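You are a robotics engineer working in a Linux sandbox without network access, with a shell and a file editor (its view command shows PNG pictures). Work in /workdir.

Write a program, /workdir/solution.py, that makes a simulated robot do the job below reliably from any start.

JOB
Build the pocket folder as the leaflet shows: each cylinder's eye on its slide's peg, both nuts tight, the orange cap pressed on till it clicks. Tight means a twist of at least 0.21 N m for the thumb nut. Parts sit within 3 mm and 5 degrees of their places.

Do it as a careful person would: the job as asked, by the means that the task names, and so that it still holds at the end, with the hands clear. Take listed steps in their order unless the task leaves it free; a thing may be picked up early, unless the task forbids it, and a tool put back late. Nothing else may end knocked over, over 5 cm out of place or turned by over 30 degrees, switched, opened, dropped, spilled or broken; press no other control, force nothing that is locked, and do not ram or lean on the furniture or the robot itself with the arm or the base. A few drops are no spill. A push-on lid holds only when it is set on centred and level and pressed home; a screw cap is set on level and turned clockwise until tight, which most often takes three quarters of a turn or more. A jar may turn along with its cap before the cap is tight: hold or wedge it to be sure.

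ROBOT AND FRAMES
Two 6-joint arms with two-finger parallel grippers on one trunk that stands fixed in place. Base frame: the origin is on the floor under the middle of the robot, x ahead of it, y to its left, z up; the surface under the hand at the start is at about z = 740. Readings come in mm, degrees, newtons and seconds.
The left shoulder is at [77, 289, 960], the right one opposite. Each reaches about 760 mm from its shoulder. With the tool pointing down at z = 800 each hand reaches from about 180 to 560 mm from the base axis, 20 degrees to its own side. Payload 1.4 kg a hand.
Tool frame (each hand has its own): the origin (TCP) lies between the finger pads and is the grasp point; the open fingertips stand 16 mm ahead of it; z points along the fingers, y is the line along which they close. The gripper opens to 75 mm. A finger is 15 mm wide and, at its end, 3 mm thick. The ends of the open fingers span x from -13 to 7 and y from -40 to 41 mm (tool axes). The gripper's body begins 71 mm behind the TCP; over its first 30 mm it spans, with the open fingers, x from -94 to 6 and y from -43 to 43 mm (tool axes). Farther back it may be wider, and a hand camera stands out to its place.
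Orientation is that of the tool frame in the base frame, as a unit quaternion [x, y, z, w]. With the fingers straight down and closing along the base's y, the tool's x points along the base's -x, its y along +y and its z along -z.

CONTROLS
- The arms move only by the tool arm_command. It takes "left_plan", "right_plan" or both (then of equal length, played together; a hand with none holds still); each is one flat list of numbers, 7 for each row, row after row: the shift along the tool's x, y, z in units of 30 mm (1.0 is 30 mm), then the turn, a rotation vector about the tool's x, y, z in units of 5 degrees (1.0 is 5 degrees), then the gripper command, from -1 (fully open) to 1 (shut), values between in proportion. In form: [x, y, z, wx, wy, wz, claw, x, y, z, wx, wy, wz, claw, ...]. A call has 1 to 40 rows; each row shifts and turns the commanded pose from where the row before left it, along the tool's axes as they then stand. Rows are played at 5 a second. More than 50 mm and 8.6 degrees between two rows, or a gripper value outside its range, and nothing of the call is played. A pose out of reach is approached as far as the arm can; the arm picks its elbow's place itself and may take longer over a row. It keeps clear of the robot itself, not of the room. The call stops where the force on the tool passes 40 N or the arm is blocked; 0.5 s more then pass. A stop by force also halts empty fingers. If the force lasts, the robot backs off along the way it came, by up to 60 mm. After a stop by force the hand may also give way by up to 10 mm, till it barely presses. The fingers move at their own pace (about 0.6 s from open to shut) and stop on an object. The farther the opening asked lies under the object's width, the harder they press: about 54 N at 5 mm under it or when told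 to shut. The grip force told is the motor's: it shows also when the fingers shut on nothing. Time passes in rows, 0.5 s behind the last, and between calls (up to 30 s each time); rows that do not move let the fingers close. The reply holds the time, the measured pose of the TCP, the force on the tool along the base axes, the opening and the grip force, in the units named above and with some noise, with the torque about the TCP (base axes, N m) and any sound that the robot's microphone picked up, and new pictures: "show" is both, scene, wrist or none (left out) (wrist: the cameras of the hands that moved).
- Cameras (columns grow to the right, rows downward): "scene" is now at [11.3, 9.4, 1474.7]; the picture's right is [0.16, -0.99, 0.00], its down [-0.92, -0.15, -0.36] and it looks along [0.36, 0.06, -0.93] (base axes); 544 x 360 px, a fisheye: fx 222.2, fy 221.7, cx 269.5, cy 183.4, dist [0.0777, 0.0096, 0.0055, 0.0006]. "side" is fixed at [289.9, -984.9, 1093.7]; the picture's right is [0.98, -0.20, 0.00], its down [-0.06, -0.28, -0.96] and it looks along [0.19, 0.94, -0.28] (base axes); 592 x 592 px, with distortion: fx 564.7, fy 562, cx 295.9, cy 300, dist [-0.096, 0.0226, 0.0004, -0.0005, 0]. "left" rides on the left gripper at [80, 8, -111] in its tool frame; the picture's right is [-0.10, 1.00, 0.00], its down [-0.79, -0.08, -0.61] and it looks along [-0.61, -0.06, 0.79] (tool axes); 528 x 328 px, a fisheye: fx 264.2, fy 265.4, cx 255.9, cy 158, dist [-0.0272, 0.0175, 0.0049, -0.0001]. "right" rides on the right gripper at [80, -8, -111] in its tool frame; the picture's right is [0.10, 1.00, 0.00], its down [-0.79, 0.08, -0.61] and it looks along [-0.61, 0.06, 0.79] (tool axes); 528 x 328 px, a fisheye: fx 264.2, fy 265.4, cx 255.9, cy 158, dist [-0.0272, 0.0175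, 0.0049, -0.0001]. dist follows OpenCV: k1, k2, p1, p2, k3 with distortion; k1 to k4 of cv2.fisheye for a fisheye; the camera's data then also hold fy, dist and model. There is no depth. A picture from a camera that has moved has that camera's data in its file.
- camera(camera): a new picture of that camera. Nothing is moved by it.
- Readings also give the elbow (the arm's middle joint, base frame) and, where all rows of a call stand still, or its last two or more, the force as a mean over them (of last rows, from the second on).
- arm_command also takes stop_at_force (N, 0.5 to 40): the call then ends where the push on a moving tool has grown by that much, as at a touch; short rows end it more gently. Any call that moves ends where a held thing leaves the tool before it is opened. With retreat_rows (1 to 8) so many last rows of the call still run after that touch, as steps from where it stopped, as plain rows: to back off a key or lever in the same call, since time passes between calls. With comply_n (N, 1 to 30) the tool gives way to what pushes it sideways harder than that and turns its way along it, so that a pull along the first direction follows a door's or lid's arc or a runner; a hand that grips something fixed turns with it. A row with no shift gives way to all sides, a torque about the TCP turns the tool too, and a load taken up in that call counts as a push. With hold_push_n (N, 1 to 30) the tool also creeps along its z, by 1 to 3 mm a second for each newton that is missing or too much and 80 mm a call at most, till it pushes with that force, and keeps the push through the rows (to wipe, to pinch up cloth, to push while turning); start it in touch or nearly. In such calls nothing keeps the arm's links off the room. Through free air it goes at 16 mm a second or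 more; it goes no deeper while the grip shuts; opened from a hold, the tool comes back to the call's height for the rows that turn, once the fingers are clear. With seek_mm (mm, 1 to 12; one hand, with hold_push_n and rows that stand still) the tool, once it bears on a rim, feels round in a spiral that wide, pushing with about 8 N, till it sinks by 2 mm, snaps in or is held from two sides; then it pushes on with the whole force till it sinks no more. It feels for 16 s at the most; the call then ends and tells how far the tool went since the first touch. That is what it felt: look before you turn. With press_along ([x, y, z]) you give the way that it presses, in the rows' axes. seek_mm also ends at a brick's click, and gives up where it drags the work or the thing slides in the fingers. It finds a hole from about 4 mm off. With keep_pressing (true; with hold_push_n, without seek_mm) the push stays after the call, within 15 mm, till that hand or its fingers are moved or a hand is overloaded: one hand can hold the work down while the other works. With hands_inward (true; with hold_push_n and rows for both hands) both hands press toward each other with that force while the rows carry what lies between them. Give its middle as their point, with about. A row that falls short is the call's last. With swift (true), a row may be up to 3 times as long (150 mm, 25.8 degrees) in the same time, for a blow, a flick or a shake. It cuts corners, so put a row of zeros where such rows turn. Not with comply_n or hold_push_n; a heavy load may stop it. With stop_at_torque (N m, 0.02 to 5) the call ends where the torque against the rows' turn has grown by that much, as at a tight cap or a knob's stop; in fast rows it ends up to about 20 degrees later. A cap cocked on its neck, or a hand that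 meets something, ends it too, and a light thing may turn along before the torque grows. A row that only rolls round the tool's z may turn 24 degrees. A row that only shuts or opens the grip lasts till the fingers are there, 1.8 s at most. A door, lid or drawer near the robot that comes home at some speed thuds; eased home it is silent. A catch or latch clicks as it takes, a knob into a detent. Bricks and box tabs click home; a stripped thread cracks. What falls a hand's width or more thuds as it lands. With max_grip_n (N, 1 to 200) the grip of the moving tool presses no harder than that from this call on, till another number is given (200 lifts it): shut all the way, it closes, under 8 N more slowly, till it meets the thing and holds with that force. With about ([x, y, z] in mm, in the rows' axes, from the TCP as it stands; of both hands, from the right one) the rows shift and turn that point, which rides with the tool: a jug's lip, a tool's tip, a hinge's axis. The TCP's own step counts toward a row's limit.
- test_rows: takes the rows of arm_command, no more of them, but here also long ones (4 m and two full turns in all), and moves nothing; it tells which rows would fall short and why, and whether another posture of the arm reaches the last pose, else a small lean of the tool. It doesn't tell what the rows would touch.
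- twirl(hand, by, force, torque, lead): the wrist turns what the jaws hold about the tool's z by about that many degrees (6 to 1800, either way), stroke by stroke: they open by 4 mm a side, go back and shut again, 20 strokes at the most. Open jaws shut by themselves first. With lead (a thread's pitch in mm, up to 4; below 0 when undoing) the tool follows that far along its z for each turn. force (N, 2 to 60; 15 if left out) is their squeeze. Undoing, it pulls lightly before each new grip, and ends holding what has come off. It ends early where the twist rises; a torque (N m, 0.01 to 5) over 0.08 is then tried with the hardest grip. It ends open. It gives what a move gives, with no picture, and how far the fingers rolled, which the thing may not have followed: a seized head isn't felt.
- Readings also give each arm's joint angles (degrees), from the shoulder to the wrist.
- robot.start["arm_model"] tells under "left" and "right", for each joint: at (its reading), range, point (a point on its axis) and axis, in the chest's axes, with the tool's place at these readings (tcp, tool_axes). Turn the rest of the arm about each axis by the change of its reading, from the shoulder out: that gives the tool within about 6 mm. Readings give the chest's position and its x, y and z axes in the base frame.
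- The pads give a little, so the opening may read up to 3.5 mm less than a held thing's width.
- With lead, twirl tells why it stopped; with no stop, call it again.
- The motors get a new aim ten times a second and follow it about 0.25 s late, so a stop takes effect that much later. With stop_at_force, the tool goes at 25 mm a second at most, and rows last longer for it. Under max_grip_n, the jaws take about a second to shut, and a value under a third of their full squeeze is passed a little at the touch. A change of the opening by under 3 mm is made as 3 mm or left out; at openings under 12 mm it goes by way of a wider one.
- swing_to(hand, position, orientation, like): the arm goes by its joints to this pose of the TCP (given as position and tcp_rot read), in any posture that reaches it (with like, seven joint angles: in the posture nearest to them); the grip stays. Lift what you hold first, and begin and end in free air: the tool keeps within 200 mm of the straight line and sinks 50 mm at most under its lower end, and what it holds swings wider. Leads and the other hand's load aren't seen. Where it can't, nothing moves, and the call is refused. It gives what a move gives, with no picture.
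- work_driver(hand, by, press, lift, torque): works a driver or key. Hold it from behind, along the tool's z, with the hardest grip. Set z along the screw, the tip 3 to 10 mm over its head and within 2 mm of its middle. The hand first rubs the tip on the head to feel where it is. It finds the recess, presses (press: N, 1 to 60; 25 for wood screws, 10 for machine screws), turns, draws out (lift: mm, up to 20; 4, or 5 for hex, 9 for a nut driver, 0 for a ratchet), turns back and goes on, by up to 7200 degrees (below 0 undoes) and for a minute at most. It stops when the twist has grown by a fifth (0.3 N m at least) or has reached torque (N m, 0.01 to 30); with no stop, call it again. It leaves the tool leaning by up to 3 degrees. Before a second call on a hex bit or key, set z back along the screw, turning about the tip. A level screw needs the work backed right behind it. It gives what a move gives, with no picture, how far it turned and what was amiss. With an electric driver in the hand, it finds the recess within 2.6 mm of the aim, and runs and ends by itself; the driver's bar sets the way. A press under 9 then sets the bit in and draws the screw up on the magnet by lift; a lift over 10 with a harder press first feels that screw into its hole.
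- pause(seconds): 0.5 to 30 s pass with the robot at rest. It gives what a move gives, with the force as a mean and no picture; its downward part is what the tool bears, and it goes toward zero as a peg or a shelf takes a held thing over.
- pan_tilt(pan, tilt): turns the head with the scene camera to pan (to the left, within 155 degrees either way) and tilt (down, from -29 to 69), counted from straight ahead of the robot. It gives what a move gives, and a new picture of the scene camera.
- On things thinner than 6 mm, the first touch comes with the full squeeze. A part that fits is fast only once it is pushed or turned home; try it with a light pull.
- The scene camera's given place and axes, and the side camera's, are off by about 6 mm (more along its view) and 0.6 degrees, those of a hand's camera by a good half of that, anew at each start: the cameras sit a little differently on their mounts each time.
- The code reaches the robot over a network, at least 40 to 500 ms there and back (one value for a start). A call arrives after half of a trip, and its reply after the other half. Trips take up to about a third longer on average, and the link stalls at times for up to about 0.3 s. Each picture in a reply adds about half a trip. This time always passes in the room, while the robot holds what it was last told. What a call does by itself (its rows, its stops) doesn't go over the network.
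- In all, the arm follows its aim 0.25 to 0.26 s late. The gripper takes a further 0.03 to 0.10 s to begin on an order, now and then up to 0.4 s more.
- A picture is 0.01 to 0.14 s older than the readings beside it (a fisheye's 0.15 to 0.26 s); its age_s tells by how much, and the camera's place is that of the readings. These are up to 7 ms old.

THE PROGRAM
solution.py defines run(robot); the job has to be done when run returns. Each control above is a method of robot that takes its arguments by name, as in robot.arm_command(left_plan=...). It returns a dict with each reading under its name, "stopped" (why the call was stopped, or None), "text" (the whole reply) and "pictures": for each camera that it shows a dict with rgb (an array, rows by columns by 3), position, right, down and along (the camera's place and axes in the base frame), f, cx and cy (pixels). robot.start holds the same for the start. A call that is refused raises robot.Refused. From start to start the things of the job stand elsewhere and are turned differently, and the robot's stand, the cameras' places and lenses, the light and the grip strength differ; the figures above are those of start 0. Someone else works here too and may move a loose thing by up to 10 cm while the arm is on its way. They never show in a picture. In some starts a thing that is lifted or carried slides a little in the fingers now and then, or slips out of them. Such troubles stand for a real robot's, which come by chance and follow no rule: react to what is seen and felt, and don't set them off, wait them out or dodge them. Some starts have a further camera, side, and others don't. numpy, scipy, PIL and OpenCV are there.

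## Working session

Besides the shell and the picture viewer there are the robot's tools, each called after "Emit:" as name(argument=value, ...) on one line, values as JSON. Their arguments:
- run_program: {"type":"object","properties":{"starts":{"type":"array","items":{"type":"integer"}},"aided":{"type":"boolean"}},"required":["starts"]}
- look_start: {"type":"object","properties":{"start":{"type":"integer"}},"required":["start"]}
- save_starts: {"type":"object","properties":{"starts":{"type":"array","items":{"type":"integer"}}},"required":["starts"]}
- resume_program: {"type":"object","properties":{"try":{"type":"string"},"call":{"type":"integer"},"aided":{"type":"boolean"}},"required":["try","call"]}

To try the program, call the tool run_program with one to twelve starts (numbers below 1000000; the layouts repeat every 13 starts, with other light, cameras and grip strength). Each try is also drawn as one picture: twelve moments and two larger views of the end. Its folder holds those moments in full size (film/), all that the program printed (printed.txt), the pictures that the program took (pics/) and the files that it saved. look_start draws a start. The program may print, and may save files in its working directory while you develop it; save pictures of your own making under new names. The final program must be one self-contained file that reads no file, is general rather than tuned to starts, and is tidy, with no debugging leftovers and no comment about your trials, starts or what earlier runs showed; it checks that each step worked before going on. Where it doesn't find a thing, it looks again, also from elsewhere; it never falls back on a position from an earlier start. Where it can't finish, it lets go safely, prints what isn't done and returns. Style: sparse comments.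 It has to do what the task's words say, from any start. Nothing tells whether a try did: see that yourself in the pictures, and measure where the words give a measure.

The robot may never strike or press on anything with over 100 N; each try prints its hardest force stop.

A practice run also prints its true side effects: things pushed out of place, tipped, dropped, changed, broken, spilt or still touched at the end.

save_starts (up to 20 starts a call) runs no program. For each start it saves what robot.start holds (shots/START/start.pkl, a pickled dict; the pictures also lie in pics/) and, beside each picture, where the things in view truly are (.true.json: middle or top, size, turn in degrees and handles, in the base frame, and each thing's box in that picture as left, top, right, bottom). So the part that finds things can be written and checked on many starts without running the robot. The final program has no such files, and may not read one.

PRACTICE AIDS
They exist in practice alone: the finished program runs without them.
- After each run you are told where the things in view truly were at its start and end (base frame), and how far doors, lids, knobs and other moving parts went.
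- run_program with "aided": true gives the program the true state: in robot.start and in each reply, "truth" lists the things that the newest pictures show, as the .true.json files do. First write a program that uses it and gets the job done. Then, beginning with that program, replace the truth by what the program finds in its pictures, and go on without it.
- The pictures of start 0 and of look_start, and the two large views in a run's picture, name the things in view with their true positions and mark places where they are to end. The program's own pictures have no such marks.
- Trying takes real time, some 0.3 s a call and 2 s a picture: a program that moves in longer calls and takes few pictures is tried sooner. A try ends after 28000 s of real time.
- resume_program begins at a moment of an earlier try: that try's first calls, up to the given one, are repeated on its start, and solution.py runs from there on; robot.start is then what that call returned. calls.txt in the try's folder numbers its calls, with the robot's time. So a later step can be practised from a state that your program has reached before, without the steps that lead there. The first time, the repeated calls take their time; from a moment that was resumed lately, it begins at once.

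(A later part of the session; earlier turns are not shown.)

```bash
cd /workdir; cat src/e_arm.py src/f_plan.py
```

```text
# ---------------------------------------------------------------- arms

class Arm:
    """One arm: its readings, a filter for where it truly is, and moves that allow for friction."""

    # Filter state: joint offsets, sag, backlash, local joint error, base error, tool error, local shift.
    SPREAD = np.r_[[2.5] * 6, 0, 0.1, 0.15, 0.7, 0.7, 0, [0.3] * 6, [0.2] * 6,
                   12, 12, 10, 0.5, 0.5, 0, 0.7, 0.7, 0.7, 0.3, 0.3, 0.3, [0.5] * 3]
    LOCAL = np.r_[18:24, 36:39]
    BACK_OFF = np.array([1.5, 2.5, 3, 3.5, 3.5, 4.5])

    def __init__(self, robot, name):
        self.robot, self.name, self.side = robot, name, SIDE[name]
        self.x, self.cov = np.zeros(39), sigmas(*self.SPREAD)
        self.slack, self.lag = np.zeros(6), np.array([0.3, 0.7, 0.8, 0.9, 1.1, 1.3]) * [[-1], [1]]
        self.q, self.grip, self.mount, self.held, self.synced = None, -1.0, None, None, False
        self.read(robot.start)
        self.aim = self.q

    def read(self, reply):
        self.reply = reply
        self.reading = shift(*reply[self.name + "_position"])
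        self.reading[:3, :3] = Rotation.from_quat(reply[self.name + "_tcp_rot"]).as_matrix()
        self.opening = reply[self.name + "_grip_width"]
        q = np.delete(reply[self.name + "_joint angles"], 2)
        errors = untwist(inv(self.reading) @ forward(self.side, q + np.vstack([np.zeros(6), np.eye(6) * 0.01])))
        errors /= [0.08, 0.08, 0.08, 0.04, 0.04, 0.04]
        J = (errors[1:] - errors[0]).T / 0.01
        q = q - np.linalg.solve(J.T @ J + np.eye(6) / 0.035 ** 2, J.T @ errors[0])
        if self.q is not None:
            keep = np.ones(39)
            keep[self.LOCAL] = np.exp(-(norm(q - self.q) + 0.1) / 40)
            self.x = self.x * keep
            self.cov = self.cov * np.outer(keep, keep) + np.diag((1 - keep ** 2) * self.SPREAD ** 2)
        self.q = q

    def load(self, q):
        """Torques of the arm's own weight, in N m."""
        shoulder, elbow, fourth, wrist, tool = links(self.side, q)
        at = [T[..., :3, 3] for T in (shoulder, elbow, fourth, wrist)] + [(tool @ [-44, 0, -96, 1])[..., :3]]
        masses = [(1.5, (at[0] + at[1]) / 2), (1.0, (at[1] + at[2]) / 2), (0.45, at[2]), (0.4, at[3]), (0.7, at[4])]
        torques = np.zeros(np.shape(q))
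        axes = [shoulder[..., :3, 1]] * 3 + [wrist[..., :3, 0] * self.side]
        for j, (axis, first) in enumerate(zip(axes, (0, 1, 3, 4))):
            torques[..., j + 1] = sum(m * (np.cross(c - at[j], -UP) * axis).sum(-1) for m, c in masses[first:]) * 0.00981
        return torques

    def errors(self, q, slack, x):
        base = shift(60, 300 * self.side, 960)
        joints = x[..., :6] + x[..., 6:12] * self.load(q) + x[..., 12:18] * slack + x[..., 18:24]
        return joints, shift(*x[..., 36:].T) @ base @ twist(x[..., 24:30]) @ inv(base), twist(x[..., 30:36])

    def place_of(self, q, slack, x=None):
        joints, base, tool = self.errors(q, slack, self.x if x is None else x)
        return base @ forward(self.side, q + joints) @ tool

    @property
    def pose(self):
        return self.place_of(self.q, self.slack)

    def joints_for(self, T, slack=0):
        _, base, tool = self.errors(self.q, slack, self.x)
        q = true = inverse(self.side, inv(base) @ T @ inv(tool))
        for _ in range(2):
            q = true - self.errors(q, slack, self.x)[0]
        return q

    def camera_slopes(self):
        cameras = self.place_of(self.q, self.slack, self.x + np.vstack([np.zeros(39), np.eye(39) * 0.01])) @ self.mount
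        return cameras[0], untwist(inv(cameras[0]) @ cameras[1:]).T / 0.01

    def learn(self, camera, camera_cov):
        """Takes over what a picture told about the camera's place."""
        for final in False, False, True:
            guess, H = self.camera_slopes()
            gain = self.cov @ H.T @ inv(H @ self.cov @ H.T + 1e-8 * np.eye(6))
            self.x = self.x + gain @ untwist(inv(guess) @ camera)
            if final:
                self.cov = self.cov - gain @ (H @ self.cov @ H.T - camera_cov) @ gain.T
                self.cov = (self.cov + self.cov.T) / 2

    def swing(self, T):
        """Goes by the joints to a pose, which also makes the commanded pose known."""
        aim = self.joints_for(T)
        goal = forward(self.side, aim)
        before = self.q
        self.read(self.robot.swing_to(hand=self.name, position=goal[:3, 3].tolist(), like=np.insert(aim, 2, 0).tolist(),
                                      orientation=Rotation.from_matrix(goal[:3, :3]).as_quat().tolist()))
        self.aim, self.slack, self.synced = aim, np.clip((self.q - before) / 2, -1, 1), True

    def call(self, control, **options):
        self.read(getattr(self.robot, control)(**options))
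        return self.reply

    def play(self, aims, pace=1.0, still=1, **options):
        """Commands the joints along straight pieces through the given aims."""
        path = [self.aim]
        for aim in np.clip(aims, LOW + [1, 1, 3, 1, 1, 1], HIGH - 1):
            step = untwist(inv(forward(self.side, path[-1])) @ forward(self.side, aim))
            count = max(norm(step[:3]) / 32, norm(step[3:]) / 6, np.abs(aim - path[-1]).max() / 8) / pace
            path += list(np.linspace(path[-1], aim, int(count) + 2)[1:])
        path = np.array(path + [path[-1]] * still)
        poses = forward(self.side, path)
        steps = untwist(inv(poses[:-1]) @ poses[1:]) / [30, 30, 30, 5, 5, 5]
        rows = np.c_[steps, np.full(len(steps), self.grip)]
        model = self.q
        for aim in path:
            moved = np.clip(model, aim - self.lag[1], aim - self.lag[0]) - model
            model, self.slack = model + moved, np.clip(self.slack + moved * 3, -1, 1)
        for first in range(0, len(rows), 40):
            reply = self.call("arm_command", **{self.name + "_plan": rows[first:first + 40].ravel().tolist()}, **options)
            if reply["stopped"] or "out of reach" in reply["text"]:
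                self.aim, self.synced = self.q, False
                raise Trouble("the %s arm fell short: %s" % (self.name, reply["stopped"] or "out of reach"))
        self.aim = path[-1]

    def aim_for(self, T, way):
        return self.joints_for(T, way) + np.where(way > 0, self.lag[1], self.lag[0])

    def move(self, T, via=(), pace=1.0):
        """Goes to a pose in straight lines of the joints."""
        change = self.joints_for(T) - (via[-1] if len(via) else self.q)
        way = np.where(np.abs(change) > 0.2, np.sign(change), np.sign(self.aim - self.q))
        self.play(list(via) + [self.aim_for(T, way)], pace, 2)

    def glide(self, T, pace=0.4, **options):
        """Goes to a pose with the tool in a straight line."""
        start = self.pose
        count = int(norm(T[:3, 3] - start[:3, 3]) / 10) + 1
        poses = start @ twist(untwist(inv(start) @ T) * np.arange(1, count + 1)[:, None] / count)
        path = np.vstack([self.q, self.joints_for(poses, self.slack)])
        lags = np.where(np.diff(path, axis=0) > 0, self.lag[1], self.lag[0])
        moving = np.abs(path[1:] - self.q) > 0.25
        self.play(path[1:] + np.where(moving, lags, self.aim - self.q), pace, **options)

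    def lowering(self, T):
        """Each joint's change for a millimetre downward."""
        return (self.joints_for(shift(z=-5) @ T) - self.joints_for(shift(z=5) @ T)) / 10

    def arrive(self, T, depth=0.0):
        """Backs every joint off and comes down on the pose, so that friction and backlash repeat; then goes on by depth."""
        down = self.lowering(T)
        way = np.where(np.abs(down) > 0.01, np.sign(down), 1.0)
        aim = self.aim_for(T, way)
        back = way * np.maximum(22 * np.abs(down), self.BACK_OFF)
        path = [aim - back, aim - back, aim - 0.35 * back - 5 * down, aim - 7 * down, aim - 2 * down, aim]
        self.play(path + [aim + down * d for d in np.linspace(0, depth, int(np.ceil(depth / 5)) + 1)[1:]])
        if not depth:
            rest = np.clip(self.aim - self.q, -2.5, 2.5)
            self.lag[(way > 0).astype(int), range(6)] += 0.6 * (rest - self.lag[(way > 0).astype(int), range(6)])

    def sink(self, depth):
        """Lowers the commanded pose, turning no joint round."""
        steps = np.linspace(0, depth, int(abs(depth) / 5) + 2)[1:]
        self.play(self.aim + self.joints_for(shift(z=-steps) @ self.pose, self.slack) - self.q)

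    def relax(self):
        self.play([self.q + self.lag.mean(0)])

    def rise(self, height):
        self.glide(shift(z=height) @ self.pose)

    def open(self, opening):
        self.grip = float(np.clip(1 - opening / 37.5, -1, 1))
        self.play([self.aim], still=1)

    def shut(self, force=200):
        self.grip = 1.0
        self.play([self.aim], still=2, max_grip_n=force)

    def picture(self):
        """A picture with the hand masked out, and the doubt about the camera's place."""
        view = View(self.robot.camera(camera=self.name)["pictures"][self.name])
        if self.mount is None:
            fingers = Thing("fingers", self.reading, finger_outline(self.opening))
            fit(view, sigmas(2, 2, 4.5, 0.3, 0.3, 0.3), [fingers], {})
            self.mount = inv(self.reading) @ view.pose
        view.pose, H = self.camera_slopes()
        hand = Thing("hand", self.pose, hand_shape(self.side, self.opening + 1))
        view.free &= ~grown(view.silhouette(hand, ("finger", "body")), 2)
        return view, H @ self.cov @ H.T

    def faces(self, thing):
        to = thing.middle - (self.pose @ [80, 0, -111, 1])[:3]
        return norm(to) < 480 and unit(to) @ self.pose[:3, :3] @ [-0.61, 0, 0.79] > 0.45

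    def slip_doubt(self, scale):
        """How far the held thing may have moved between the pads, in its own frame."""
        change = frame_change(inv(self.hold) @ shift(*PAD))
        return change @ sigmas(scale, 0.4, scale, 0.6, 1.5 * scale, 0.6) @ change.T


# ---------------------------------------------------------------- grasps and routes

ALL_ROUND = tuple(range(0, 360, 10))
# Where to pinch: x, y, height of the fingertips' lowest corner, headings, width, cost.
SITES = {
    "template": [(0, y, 6, (90, 270), 15, abs(y + 5) / 15) for y in (-20, -5, 10)],
    "slide": [(x, 0, 7.5, (0, 180), 21.5, abs(x) / 15) for x in (-4, 6)] + [(5.25, 0, 5.5, (90, 270), 42.3, 0)],
    "cylinder": [(x, 0, z, (0, 180), 29.6, abs(x - 16) / 20 + z / 30) for x in (6, 16, 26) for z in (8, 16)],
    "sleeve": [(0, 0, z, ALL_ROUND, 18, z / 30) for z in (7, 13)],
    "bar": [(x, 0, 2, (0, 180), 23.8, abs(x) / 15) for x in (-30, -15, 0, 15, 30)],
    "nut": [(0, 0, z, ALL_ROUND, 27.2, z / 30) for z in (3.5, 7)],
    "cap": [(0, 0, z, ALL_ROUND, 19.6, z / 30) for z in (7, 13)],
}
PAD = np.array([2.0, 0, 11])
LEANS = np.arange(-15, 56, 5.0)
SPOTS = np.array([planar(x, y, TABLE, yaw) for x in range(270, 600, 35) for y in range(-480, 481, 40) for yaw in range(0, 360, 20)])


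def robot_body():
    s = Shape(20.0)
    s.box(-100, 162, -600, 600, 700, 850, sharp=False)
    for y in 300, -300:
        s.tube((60, y, 850), (60, y, 1010), 72)
    return Thing("robot", np.eye(4), s.finish())


BODY = robot_body()


def pinch(x, y, low, heading, lean):
    drop = 5 * np.cos(np.radians(lean)) + 5 * np.abs(np.sin(np.radians(lean)))
    return shift(x, y, low + drop) @ pointing(heading, lean) @ shift(*-PAD)


def grasps(kind):
    """Tool poses in the part's frame, with their widths and costs."""
    rows = np.array([(x, y, low, heading, lean, width, cost + (lean / 30) ** 2)
                     for x, y, low, headings, width, cost in SITES[kind.split()[-1]] for heading in headings for lean in LEANS])
    return pinch(*rows.T[:5]), rows[:, 5], rows[:, 6]


def strain(q):
    """The cost of a posture; infinite where the joints have no room left to correct."""
    room = np.minimum(q - LOW, np.minimum(HIGH, [180, 180, 156, 180, 180, 180]) - q)
    return np.where(room.min(-1) < 6, np.inf, (np.maximum(1 - room / 25, 0) ** 2).sum(-1) * 2)


def reach_cost(arm, poses, rise=25):
    return np.maximum(strain(arm.joints_for(poses)), strain(arm.joints_for(shift(z=rise) @ poses)))


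def hand_room(arm, pose, opening, obstacles, rises=(0,), far=12.0):
    hand = Thing("hand", pose, hand_shape(arm.side, opening))
    if carry(pose, hand.shape.cloud)[:, 2].min() < TABLE + 1:
        return 0.0
    return min(clearance(hand.at(shift(z=rise) @ pose), obstacles + [BODY], far) for rise in rises)


def room_cost(arm, pose, opening, obstacles, least):
    room = hand_room(arm, pose, opening, obstacles, (0, 12, 25))
    return np.inf if room < least else 4 / room


def cheapest(costs, extra):
    """The index with the least sum of a known cost and one that is dear to work out."""
    best = np.inf, None
    for i in np.argsort(costs, axis=None):
        if costs.flat[i] >= best[0]:
            break
        index = np.unravel_index(i, costs.shape)
        best = min(best, (costs.flat[i] + extra(*index), index), key=lambda pair: pair[0])
    return best


def route(arm, goal, obstacles, opening=None):
    """Joint waypoints to the goal, raised at the shoulder as far as the hand and its load need."""
    start, end = arm.q, arm.joints_for(goal)
    hand = Thing("hand", None, hand_shape(arm.side, max(arm.opening, opening or 0)))
    loads = [(hand, np.eye(4))] + ([(arm.held, arm.hold)] if arm.held else [])

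    def room(q):
        T = arm.place_of(q, 0)
        bodies = [t.at(T @ offset) for t, offset in loads]
        return min(min(clearance(b, obstacles + [BODY], 20.0), carry(b.pose, b.shape.cloud)[:, 2].min() - TABLE) for b in bodies)

    rooms = room(start), room(end)
    for lift, fold in (0, 0), (3, 0), (6, 0), (10, 0), (15, 0), (22, 0), (25, 15), (35, 30):
        change = np.array([0, -lift, fold, 0, 0, 0])
        path = [start, start + change, end + change, end] if lift else [start, end]
        samples = np.vstack([np.linspace(a, b, int(np.abs(b - a).max() / 2) + 2) for a, b in zip(path, path[1:])])
        places = arm.place_of(samples, 0)[:, :3, 3]
        needs = np.minimum(19, np.minimum(rooms[0] + norm(places - places[0], axis=1) / 8, rooms[1] + norm(places - places[-1], axis=1) / 8) - 3)
        if all(room(q) > need for q, need in zip(samples, needs)):
            return path[1:-1]
    raise Trouble("no free way for the %s arm" % arm.name)
```

```bash
cd /workdir; cat src/g_job.py; cat dev/mk.sh dev/rec.py dev/full.py
```

```text
# ---------------------------------------------------------------- the job

# The leaflet's steps: kind, seats on the plate, and the height over the seat at which the part meets its pin.
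STEPS = [
    ("template", [planar(-41.7, 0, 0, -90)], 8.3),
    ("long slide", [post @ shift(CYLINDER_EYE - CYLINDER_HOLE - SLIDE_PEG) for post in POSTS[:2]], 5.6),
    ("short slide", [post @ shift(CYLINDER_EYE - CYLINDER_HOLE - SLIDE_PEG) for post in POSTS[2:]], 5.6),
    ("cylinder", [post @ shift(-CYLINDER_HOLE) for post in POSTS], 19.4),
    ("sleeve", [shift(x, y) for x, y in STUDS], STUD_TOP),
    ("bar", [planar(STUDS[0][0], 0, 21.4, 90)], STUD_TOP - 21.4),
    ("nut", [shift(x, y, 30.8) for x, y in STUDS], STUD_TOP - 30.8),
    ("cap", [shift(*KNOB)], 9.5),
]
# Views over the table: azimuth and distance from the shoulder, height, lean, roll.
SURVEY = [(-30, 400, 900, 0, 0), (-45, 430, 880, 10, 40), (-12, 450, 880, 10, -35), (-45, 220, 950, -5, 0),
          (25, 220, 950, -5, 0), (0, 430, 890, 5, 0), (30, 430, 890, 5, 0)]


def polar(arm, azimuth, distance, z, lean, roll):
    return planar(60, 300 * arm.side, z, arm.side * azimuth) @ shift(distance) @ pointing(0, lean, arm.side * roll)


def home(arm):
    return polar(arm, 40, 310, 950, 0, 0)


def variants(kind, pose):
    return pose @ turn(2, np.arange(0, 360, 10 if kind in ROUND else 180 if kind == "bar" else 360))


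class Job:
    def __init__(self, robot):
        self.robot = robot
        self.arms = [Arm(robot, name) for name in SIDE]
        self.plate, self.leaflet, self.parts, self.busy = None, None, [], None

    def scene(self, but=None):
        return [t for t in [self.plate, self.leaflet] + self.parts if t and t is not but]

    def loose(self, kind=None):
        return [p for p in self.parts if p.seat is None and kind in (None, p.kind)]

    # ------------------------------------------------------------ seeing

    def look(self, arm, doubts=None):
        """Takes a picture, corrects the arm's place and the doubted things, and tells which of them showed."""
        view, camera_doubt = arm.picture()
        doubts = dict(doubts or {})
        if arm.held:
            arm.held.pose = arm.pose @ arm.hold
            doubts.setdefault(arm.held, arm.slip_doubt(1.5))
        guess, before = view.pose, {t: t.pose for t in doubts}
        view.support = {}
        for widen in 1, 1, 9:
            view.pose = guess
            for thing, pose in before.items():
                thing.pose = pose
            cov, support = fit(view, camera_doubt * widen, [self.plate], doubts, self.scene(), arm.held)
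            view.support.update(support)
            bad = [t for t, (share, weight) in support.items() if share < 0.5 and weight > (60 if t is self.plate else 0)]
            if not bad:
                break
            if self.plate not in bad:
                doubts = {t: doubt for t, doubt in doubts.items() if t not in bad}
        if self.plate not in bad:
            arm.learn(view.pose, cov[:6, :6])
        view.shown = [t for t in doubts if t not in bad and view.support[t][1] > 10 and self.plate not in bad]
        for thing, pose in before.items():
            if thing not in view.shown:
                thing.pose = arm.pose @ arm.hold if thing is arm.held else pose
        if arm.held:
            arm.hold = inv(arm.pose) @ arm.held.pose
        logview(self, arm, view, guess, before)  #D
        return view

    def scan(self, arm):
        """Brings the loose parts in view up to date: refines them, forgets those that are gone and adds new ones."""
        near = [p for p in self.loose() if p is not arm.held and arm.faces(p)]
        view = self.look(arm, {p: flat_doubt(p, 6, 5) for p in near})
        sure = [p for p in view.shown if p.quality > 0.5 and view.support[p][0] > 0.65]
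        for part in near:
            share, weight = view.support[part]
            if part not in sure and share < 0.65 and weight > 20 and view.share(part) > 0.6:
                part.quality *= 0.5 if share > 0.5 else 0
        known = [t for t in self.scene(self.plate) if t in sure or t not in self.loose() or t is arm.held]
        for new in spot(view, self.plate, known):
            rivals = [p for p in self.parts if clearance(new, [p], 3.0) < 1]
            if all(p.seat is None and p.quality < new.quality for p in rivals):
                dbg(' new', new.kind, new.middle, round(new.quality, 2), [(p.kind, round(p.quality, 2)) for p in rivals])  #D
                self.parts = [p for p in self.parts if p not in rivals] + [new]
        dbg(*[' gone %s %s' % (p.kind, p.middle) for p in self.loose() if p.quality <= 0.2])  #D
        self.parts = [p for p in self.parts if p.seat is not None or p.quality > 0.2]
        return view

    def find_fixture(self):
        for arm in self.arms:
            arm.swing(home(arm))
        for pan, tilt_down in (0, 58), (0, 48), (20, 55), (-20, 55), (0, 66):
            view = View(self.robot.pan_tilt(pan=pan, tilt=tilt_down)["pictures"]["scene"])
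            self.plate = find_plate(view)
            self.leaflet = self.plate and find_leaflet(view, self.plate)
            if self.leaflet:
                return
        if not self.plate:
            raise Trouble("the base plate was not found")

    def survey(self, arm, turn_by=0):
        for azimuth, *rest in SURVEY:
            self.go(arm, polar(arm, azimuth + turn_by, *rest), 75)
            self.scan(arm)

    # ------------------------------------------------------------ moving

    def go(self, arm, T, opening=None):
        """Takes the hand through free air to a pose, after sending the other arm home."""
        if self.busy not in (None, arm):
            self.go(self.busy, home(self.busy))
        self.busy = arm
        if not arm.synced:
            arm.swing(shift(z=15) @ arm.pose)
        via = route(arm, T, self.scene(arm.held), opening)
        if opening is not None and opening > arm.opening + 2:
            arm.move(T, via)
            arm.open(opening)
        else:
            arm.grip = arm.grip if opening is None else 1 - opening / 37.5
            arm.move(T, via)

    def choices(self, part, poses, rise, gap, least):
        """For each arm, the cost of each grasp at each of the part's poses, and a test for room round the hand."""
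        G, widths, costs = grasps(part.kind)
        scene, rooms = self.scene(part), {}

        def room(arm, pose, i):
            key = arm.name, (pose @ G[i]).round(2).tobytes()
            if key not in rooms:
                rooms[key] = room_cost(arm, pose @ G[i], widths[i] + gap, scene, least)
            return rooms[key]

        return np.array([costs / 2 + reach_cost(arm, poses[:, None] @ G, rise) for arm in self.arms]), lambda a, k, i: room(self.arms[a], poses[k], i)

    def plan(self, part, goals, rise):
        """Cost, arm, grasp and goal of the best carry to one of the goals, else to a free spot to grasp anew from."""
        picks, pick_room = self.choices(part, part.pose[None], 30, 14, 3)
        places, place_room = self.choices(part, goals, rise, 8, 1.5)
        change = np.array([0.0 if arm is self.busy else 0.3 for arm in self.arms])[:, None, None]
        cost, best = cheapest(picks + places + change, lambda a, k, i: pick_room(a, 0, i) + place_room(a, k, i))
        if cost < 14:
            return cost, self.arms[best[0]], best[2], goals[best[1]], True
        options = [(cost, best and self.arms[best[0]], best and best[2], best and goals[best[1]], True)]
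        G, widths, _ = grasps(part.kind)
        scene = self.scene(part)
        pick_cost, first = cheapest(picks, pick_room)
        place_cost, last = cheapest(places, place_room)
        if first and last:
            hands = [(self.arms[a], i) for a, _, i in (first, last)]
            costs = sum(reach_cost(arm, SPOTS @ G[i], 30) for arm, i in hands) + norm(SPOTS[:, :3, 3] - part.pose[:3, 3], axis=1) / 300

            def spot_room(k):
                if clearance(part.at(SPOTS[k]), scene + [BODY], 25.0) < 22:
                    return np.inf
                return sum(room_cost(arm, SPOTS[k] @ G[i], widths[i] + 14, scene, 6) for arm, i in hands)

            cost, best = cheapest(costs, spot_room)
            if best:
                options.append((pick_cost + place_cost + cost + 6, *hands[0], SPOTS[best], False))
        return min(options, key=lambda option: option[0])

    def pick(self, arm, part, grasp, width):
        """Takes the part up; False if it is no longer where it was seen."""
        scene = self.scene(part)
        opening = next((width + gap for gap in (26, 20) if hand_room(arm, part.pose @ grasp, width + gap, scene) > 6), width + 14)
        self.go(arm, shift(z=45) @ part.pose @ grasp, opening)
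        planned = part.pose
        if part not in self.scan(arm).shown or part not in self.parts or np.abs(untwist(inv(planned) @ part.pose)).max() > 14:
            return False
        if hand_room(arm, part.pose @ grasp, opening, self.scene(part), (0, 15)) < 1.5:
            return False
        arm.arrive(shift(z=22) @ part.pose @ grasp)
        for attempt in range(4):
            arm.arrive(shift(z=22) @ part.pose @ grasp, 22)
            if part not in self.look(arm, {part: flat_doubt(part, 2.5, 3)}).shown:
                arm.rise(45)
                return False
            miss = untwist(inv(part.pose @ grasp) @ arm.pose)
            height = (arm.pose - part.pose @ grasp)[2, 3]
            dbg(' down', miss, height)  #D
            if height > 2.5:
                arm.sink(height + 3)
            if np.abs(miss[:2]).max() < 3.5 + attempt:
                break
            arm.rise(25)
            arm.arrive(shift(z=22) @ part.pose @ grasp)
        arm.shut()
        part.pose = shift(*arm.pose[:3, 1] * (inv(arm.pose) @ part.pose @ grasp)[1, 3] * [-1, -1, 0]) @ part.pose
        self.look(arm, {part: flat_doubt(part, 2, 2)})
        dbg(' shut', arm.opening, untwist(inv(part.pose @ grasp) @ arm.pose))  #D
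        if abs(arm.opening - width + 1.5) > 3.5:
            arm.open(opening)
            arm.rise(45)
            return False
        arm.held, arm.hold, arm.width = part, inv(arm.pose) @ part.pose, width
        arm.rise(30)
        return True

    def check_hold(self, arm):
        """Finds the part between the fingers, where it may have slid."""
        if arm.opening > arm.width - 6:
            for scale in 1.5, 5, 10:
                if arm.held in self.look(arm, {arm.held: arm.slip_doubt(scale)}).shown:
                    return
        raise Trouble("the %s slipped in the fingers" % arm.held.kind)

    def release(self, arm):
        part = arm.held
        arm.relax()
        part.pose, arm.held = arm.pose @ arm.hold, None
        scene = self.scene(part)
        arm.open(next((arm.width + gap for gap in (22, 15) if hand_room(arm, arm.pose, arm.width + gap, scene, (0, 15)) > 3), arm.width + 9))
        arm.rise(40)

    def put_down(self, arm, pose):
        part = arm.held
        self.go(arm, shift(z=35) @ pose @ inv(arm.hold))
        self.check_hold(arm)
        arm.arrive(shift(z=15) @ pose @ inv(arm.hold))
        arm.arrive(shift(z=15) @ pose @ inv(arm.hold), 23)
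        self.release(arm)
        part.pose = planar(*part.pose[:2, 3], pose[2, 3], bearing(part.pose[:3, 0]))

    def insert(self, arm, seat, entry):
        """Lowers the held part over its pins, looking after each touch and aiming anew where it stands on them."""
        part = arm.held
        self.go(arm, shift(z=entry + 22) @ seat @ inv(arm.hold))
        self.check_hold(arm)
        arm.arrive(shift(z=entry + 10) @ seat @ inv(arm.hold))
        bias = np.zeros(6)
        for attempt in range(12):
            self.check_hold(arm)
            if part.kind in ROUND:
                seat = planar(*seat[:3, 3], bearing(part.pose[:3, 0]))
            dbg(' hover', untwist(inv(seat) @ part.pose))  #D
            arm.arrive(seat @ twist(bias) @ shift(z=entry + 4) @ inv(arm.hold), 13)
            last = entry + 3
            while True:
                self.check_hold(arm)
                miss = untwist(inv(seat) @ part.pose)
                dbg(' touch', attempt, miss, arm.reply[arm.name + '_contact_force'])  #D
                if miss[2] < 1.2:
                    return
                if miss[2] > last - 1.5 or miss[2] > entry - 2:
                    break
                last = miss[2]
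                arm.sink(min(miss[2] + 3, 25))
            bias -= 0.6 * miss * [1, 1, 0, 0.5, 0.5, 1]
            arm.rise(entry + 14 - miss[2])
        raise Trouble("the %s would not go on" % part.kind)

    def install(self, kind, seats, entry):
        """Puts one part of the kind on one of the seats, and returns that seat's number."""
        for attempt in range(12):
            plans = []
            for part in sorted(self.loose(kind), key=lambda p: -p.quality)[:len(seats)]:
                goals = np.vstack([variants(kind, self.plate.pose @ seat) for seat in seats])
                plans.append((part,) + self.plan(part, goals, entry + 30))
            part, cost, arm, index, goal, direct = min(plans, key=lambda plan: plan[1])
            G, widths, _ = grasps(kind)
            dbg('PLAN', kind, part.middle, cost, arm and arm.name, direct, arm and (tilt(G[index] @ FLIP), arm.joints_for(part.pose @ G[index]), arm.joints_for(goal @ G[index])))  #D
            if np.isinf(cost):
                raise Trouble("the %s is out of reach" % kind)
            if not self.pick(arm, part, G[index], widths[index]):
                continue
            if not direct:
                self.put_down(arm, goal)
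                continue
            checkpoint(self, 'held', kind=kind, goal=goal, entry=entry)  #D
            self.insert(arm, goal, entry)
            self.release(arm)
            part.seat = goal
            self.look(arm, {part: sigmas(1, 1, 1, 1, 1, 0 if kind in ROUND else 1)})
            dbg('SEATED', kind, untwist(inv(goal) @ part.pose))  #D
            return int(np.argmin([norm((self.plate.pose @ seat - goal)[:3, 3]) for seat in seats]))
        raise Trouble("the %s could not be taken" % kind)

    def build(self):
        self.find_fixture()
        for arm in self.arms[::-1]:
            self.survey(arm)
        self.todo = [(kind, list(seats), entry) for kind, seats, entry in STEPS]
        self.carry_on()

    def carry_on(self):
        for kind, seats, entry in self.todo:
            while seats:
                checkpoint(self, 'before', kind=kind)  #D
                del seats[self.install(kind, seats, entry)]


#!/bin/sh
cd /workdir && cat src/[a-y]_*.py dev/rec.py "$@" > solution.py && python3 -c "import ast;ast.parse(open('solution.py').read())"
import pickle, time, os, glob
np.set_printoptions(precision=2, suppress=True, linewidth=200)
class Rec:
    def __init__(s, robot, base=0): s.r=robot; s.start=robot.start; s.Refused=robot.Refused; s.log=[('start',{},robot.start)]; s.base=base; s.clock=0
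    def __getattr__(s, n):
        if n.startswith('__'): raise AttributeError(n)
        def f(**k):
            r=getattr(s.r,n)(**k); s.log.append((n,k,r)); s.clock=r.get('clock',s.clock)
            extra=[l for l in r.get('text','').split('\n') if l and not l.startswith(('left_','right_','chest','head','clock','truth')) and n not in('camera','pan_tilt')]
            if r.get('stopped') or any(w in l for l in extra for w in ('sound','heard','click','thud')): print('  !!',s.base+len(s.log)-1,n,r.get('stopped'),[l[:200] for l in extra])
            return r
        return f
KIND={'pocket template':'template','long folding slide':'long slide','short folding slide':'short slide','air cylinder':'cylinder','bridge bar':'bar','spacer sleeve':'sleeve','thumb nut':'nut','size coding cap':'cap'}
VIEWS=[]; REC=[None]
def dbg(*a):
    if a: print(*a)
def logview(job,arm,v,guess,before):
    R=REC[0]
    VIEWS.append(dict(i=len(R.log)-1,h=arm.name,pose=v.pose,guess=guess,free=np.packbits(v.free),things=[(t.kind,t.pose,v.support.get(t)) for t in job.scene()]))
    print(f'   look {len(VIEWS)-1} #{R.base+len(R.log)-1} {R.clock:.0f}s',arm.name[0],untwist(inv(guess)@v.pose).round(1),*[f'{t.kind[:3]}{"" if t in v.shown or t is job.plate else "?"}:{a:.2f}/{b:.0f}' for t,(a,b) in v.support.items() if b>0],
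          *[untwist(inv(inv(guess)@b)@inv(v.pose)@t.pose).round(1) for t,b in before.items() if t is arm.held])
def checkpoint(job,name,**k):
    R=REC[0]; n=R.base+len(R.log)-1
    job.robot=None
    for a in job.arms: a.robot=None; a.reply={x:y for x,y in a.reply.items() if x!='pictures'}
    def th(t): return t and dict(vars(t),shape=None)
    things=job.scene()
    ref=lambda t: things.index(t) if t in things else None
    D=dict(things=[th(t) for t in things],job={x:y for x,y in vars(job).items() if x not in('arms','plate','leaflet','parts','busy')},busy=job.busy and job.busy.name,
           arms=[dict(vars(a),held=ref(a.held)) for a in job.arms],name=name,k=k,clock=R.clock)
    pickle.dump(D,open(f'cp_{n}.pkl','wb')); print(f'CHECKPOINT {n} {name} {k.get("kind")} {R.clock:.0f}s')
    job.robot=R
    for a in job.arms: a.robot=R
def restore(path,robot):
    D=pickle.load(open(path,'rb')); R=REC[0]=Rec(robot,int(path.split('_')[-1][:-4])); job=Job(R); things=[]
    for d in D['things']:
        t=Thing(d['kind'],d['pose']); vars(t).update({x:y for x,y in d.items() if x!='shape'}); things.append(t)
    vars(job).update(D['job']); job.robot=R
    job.plate,job.leaflet,job.parts=things[0],things[1],things[2:]
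    for a,d in zip(job.arms,D['arms']):
        vars(a).update(d); a.robot=R; a.held=None if d['held'] is None else things[d['held']]
    job.busy={a.name:a for a in job.arms}.get(D['busy'])
    return job,D['k']
def err(A,B): return np.r_[A[:3,3]-B[:3,3],untwist(A@inv(B))[3:]]
def truth(r,kind): return [(t['centre'],t['yaw'],t['tilt']) for t in r.get('truth',[]) if KIND.get(t['name'])==kind]
def save(): pickle.dump((REC[0].log,VIEWS),open('log.pkl','wb'))
def run(robot):
    REC[0]=Rec(robot)
    try: Job(REC[0]).build()
    finally: save()
```

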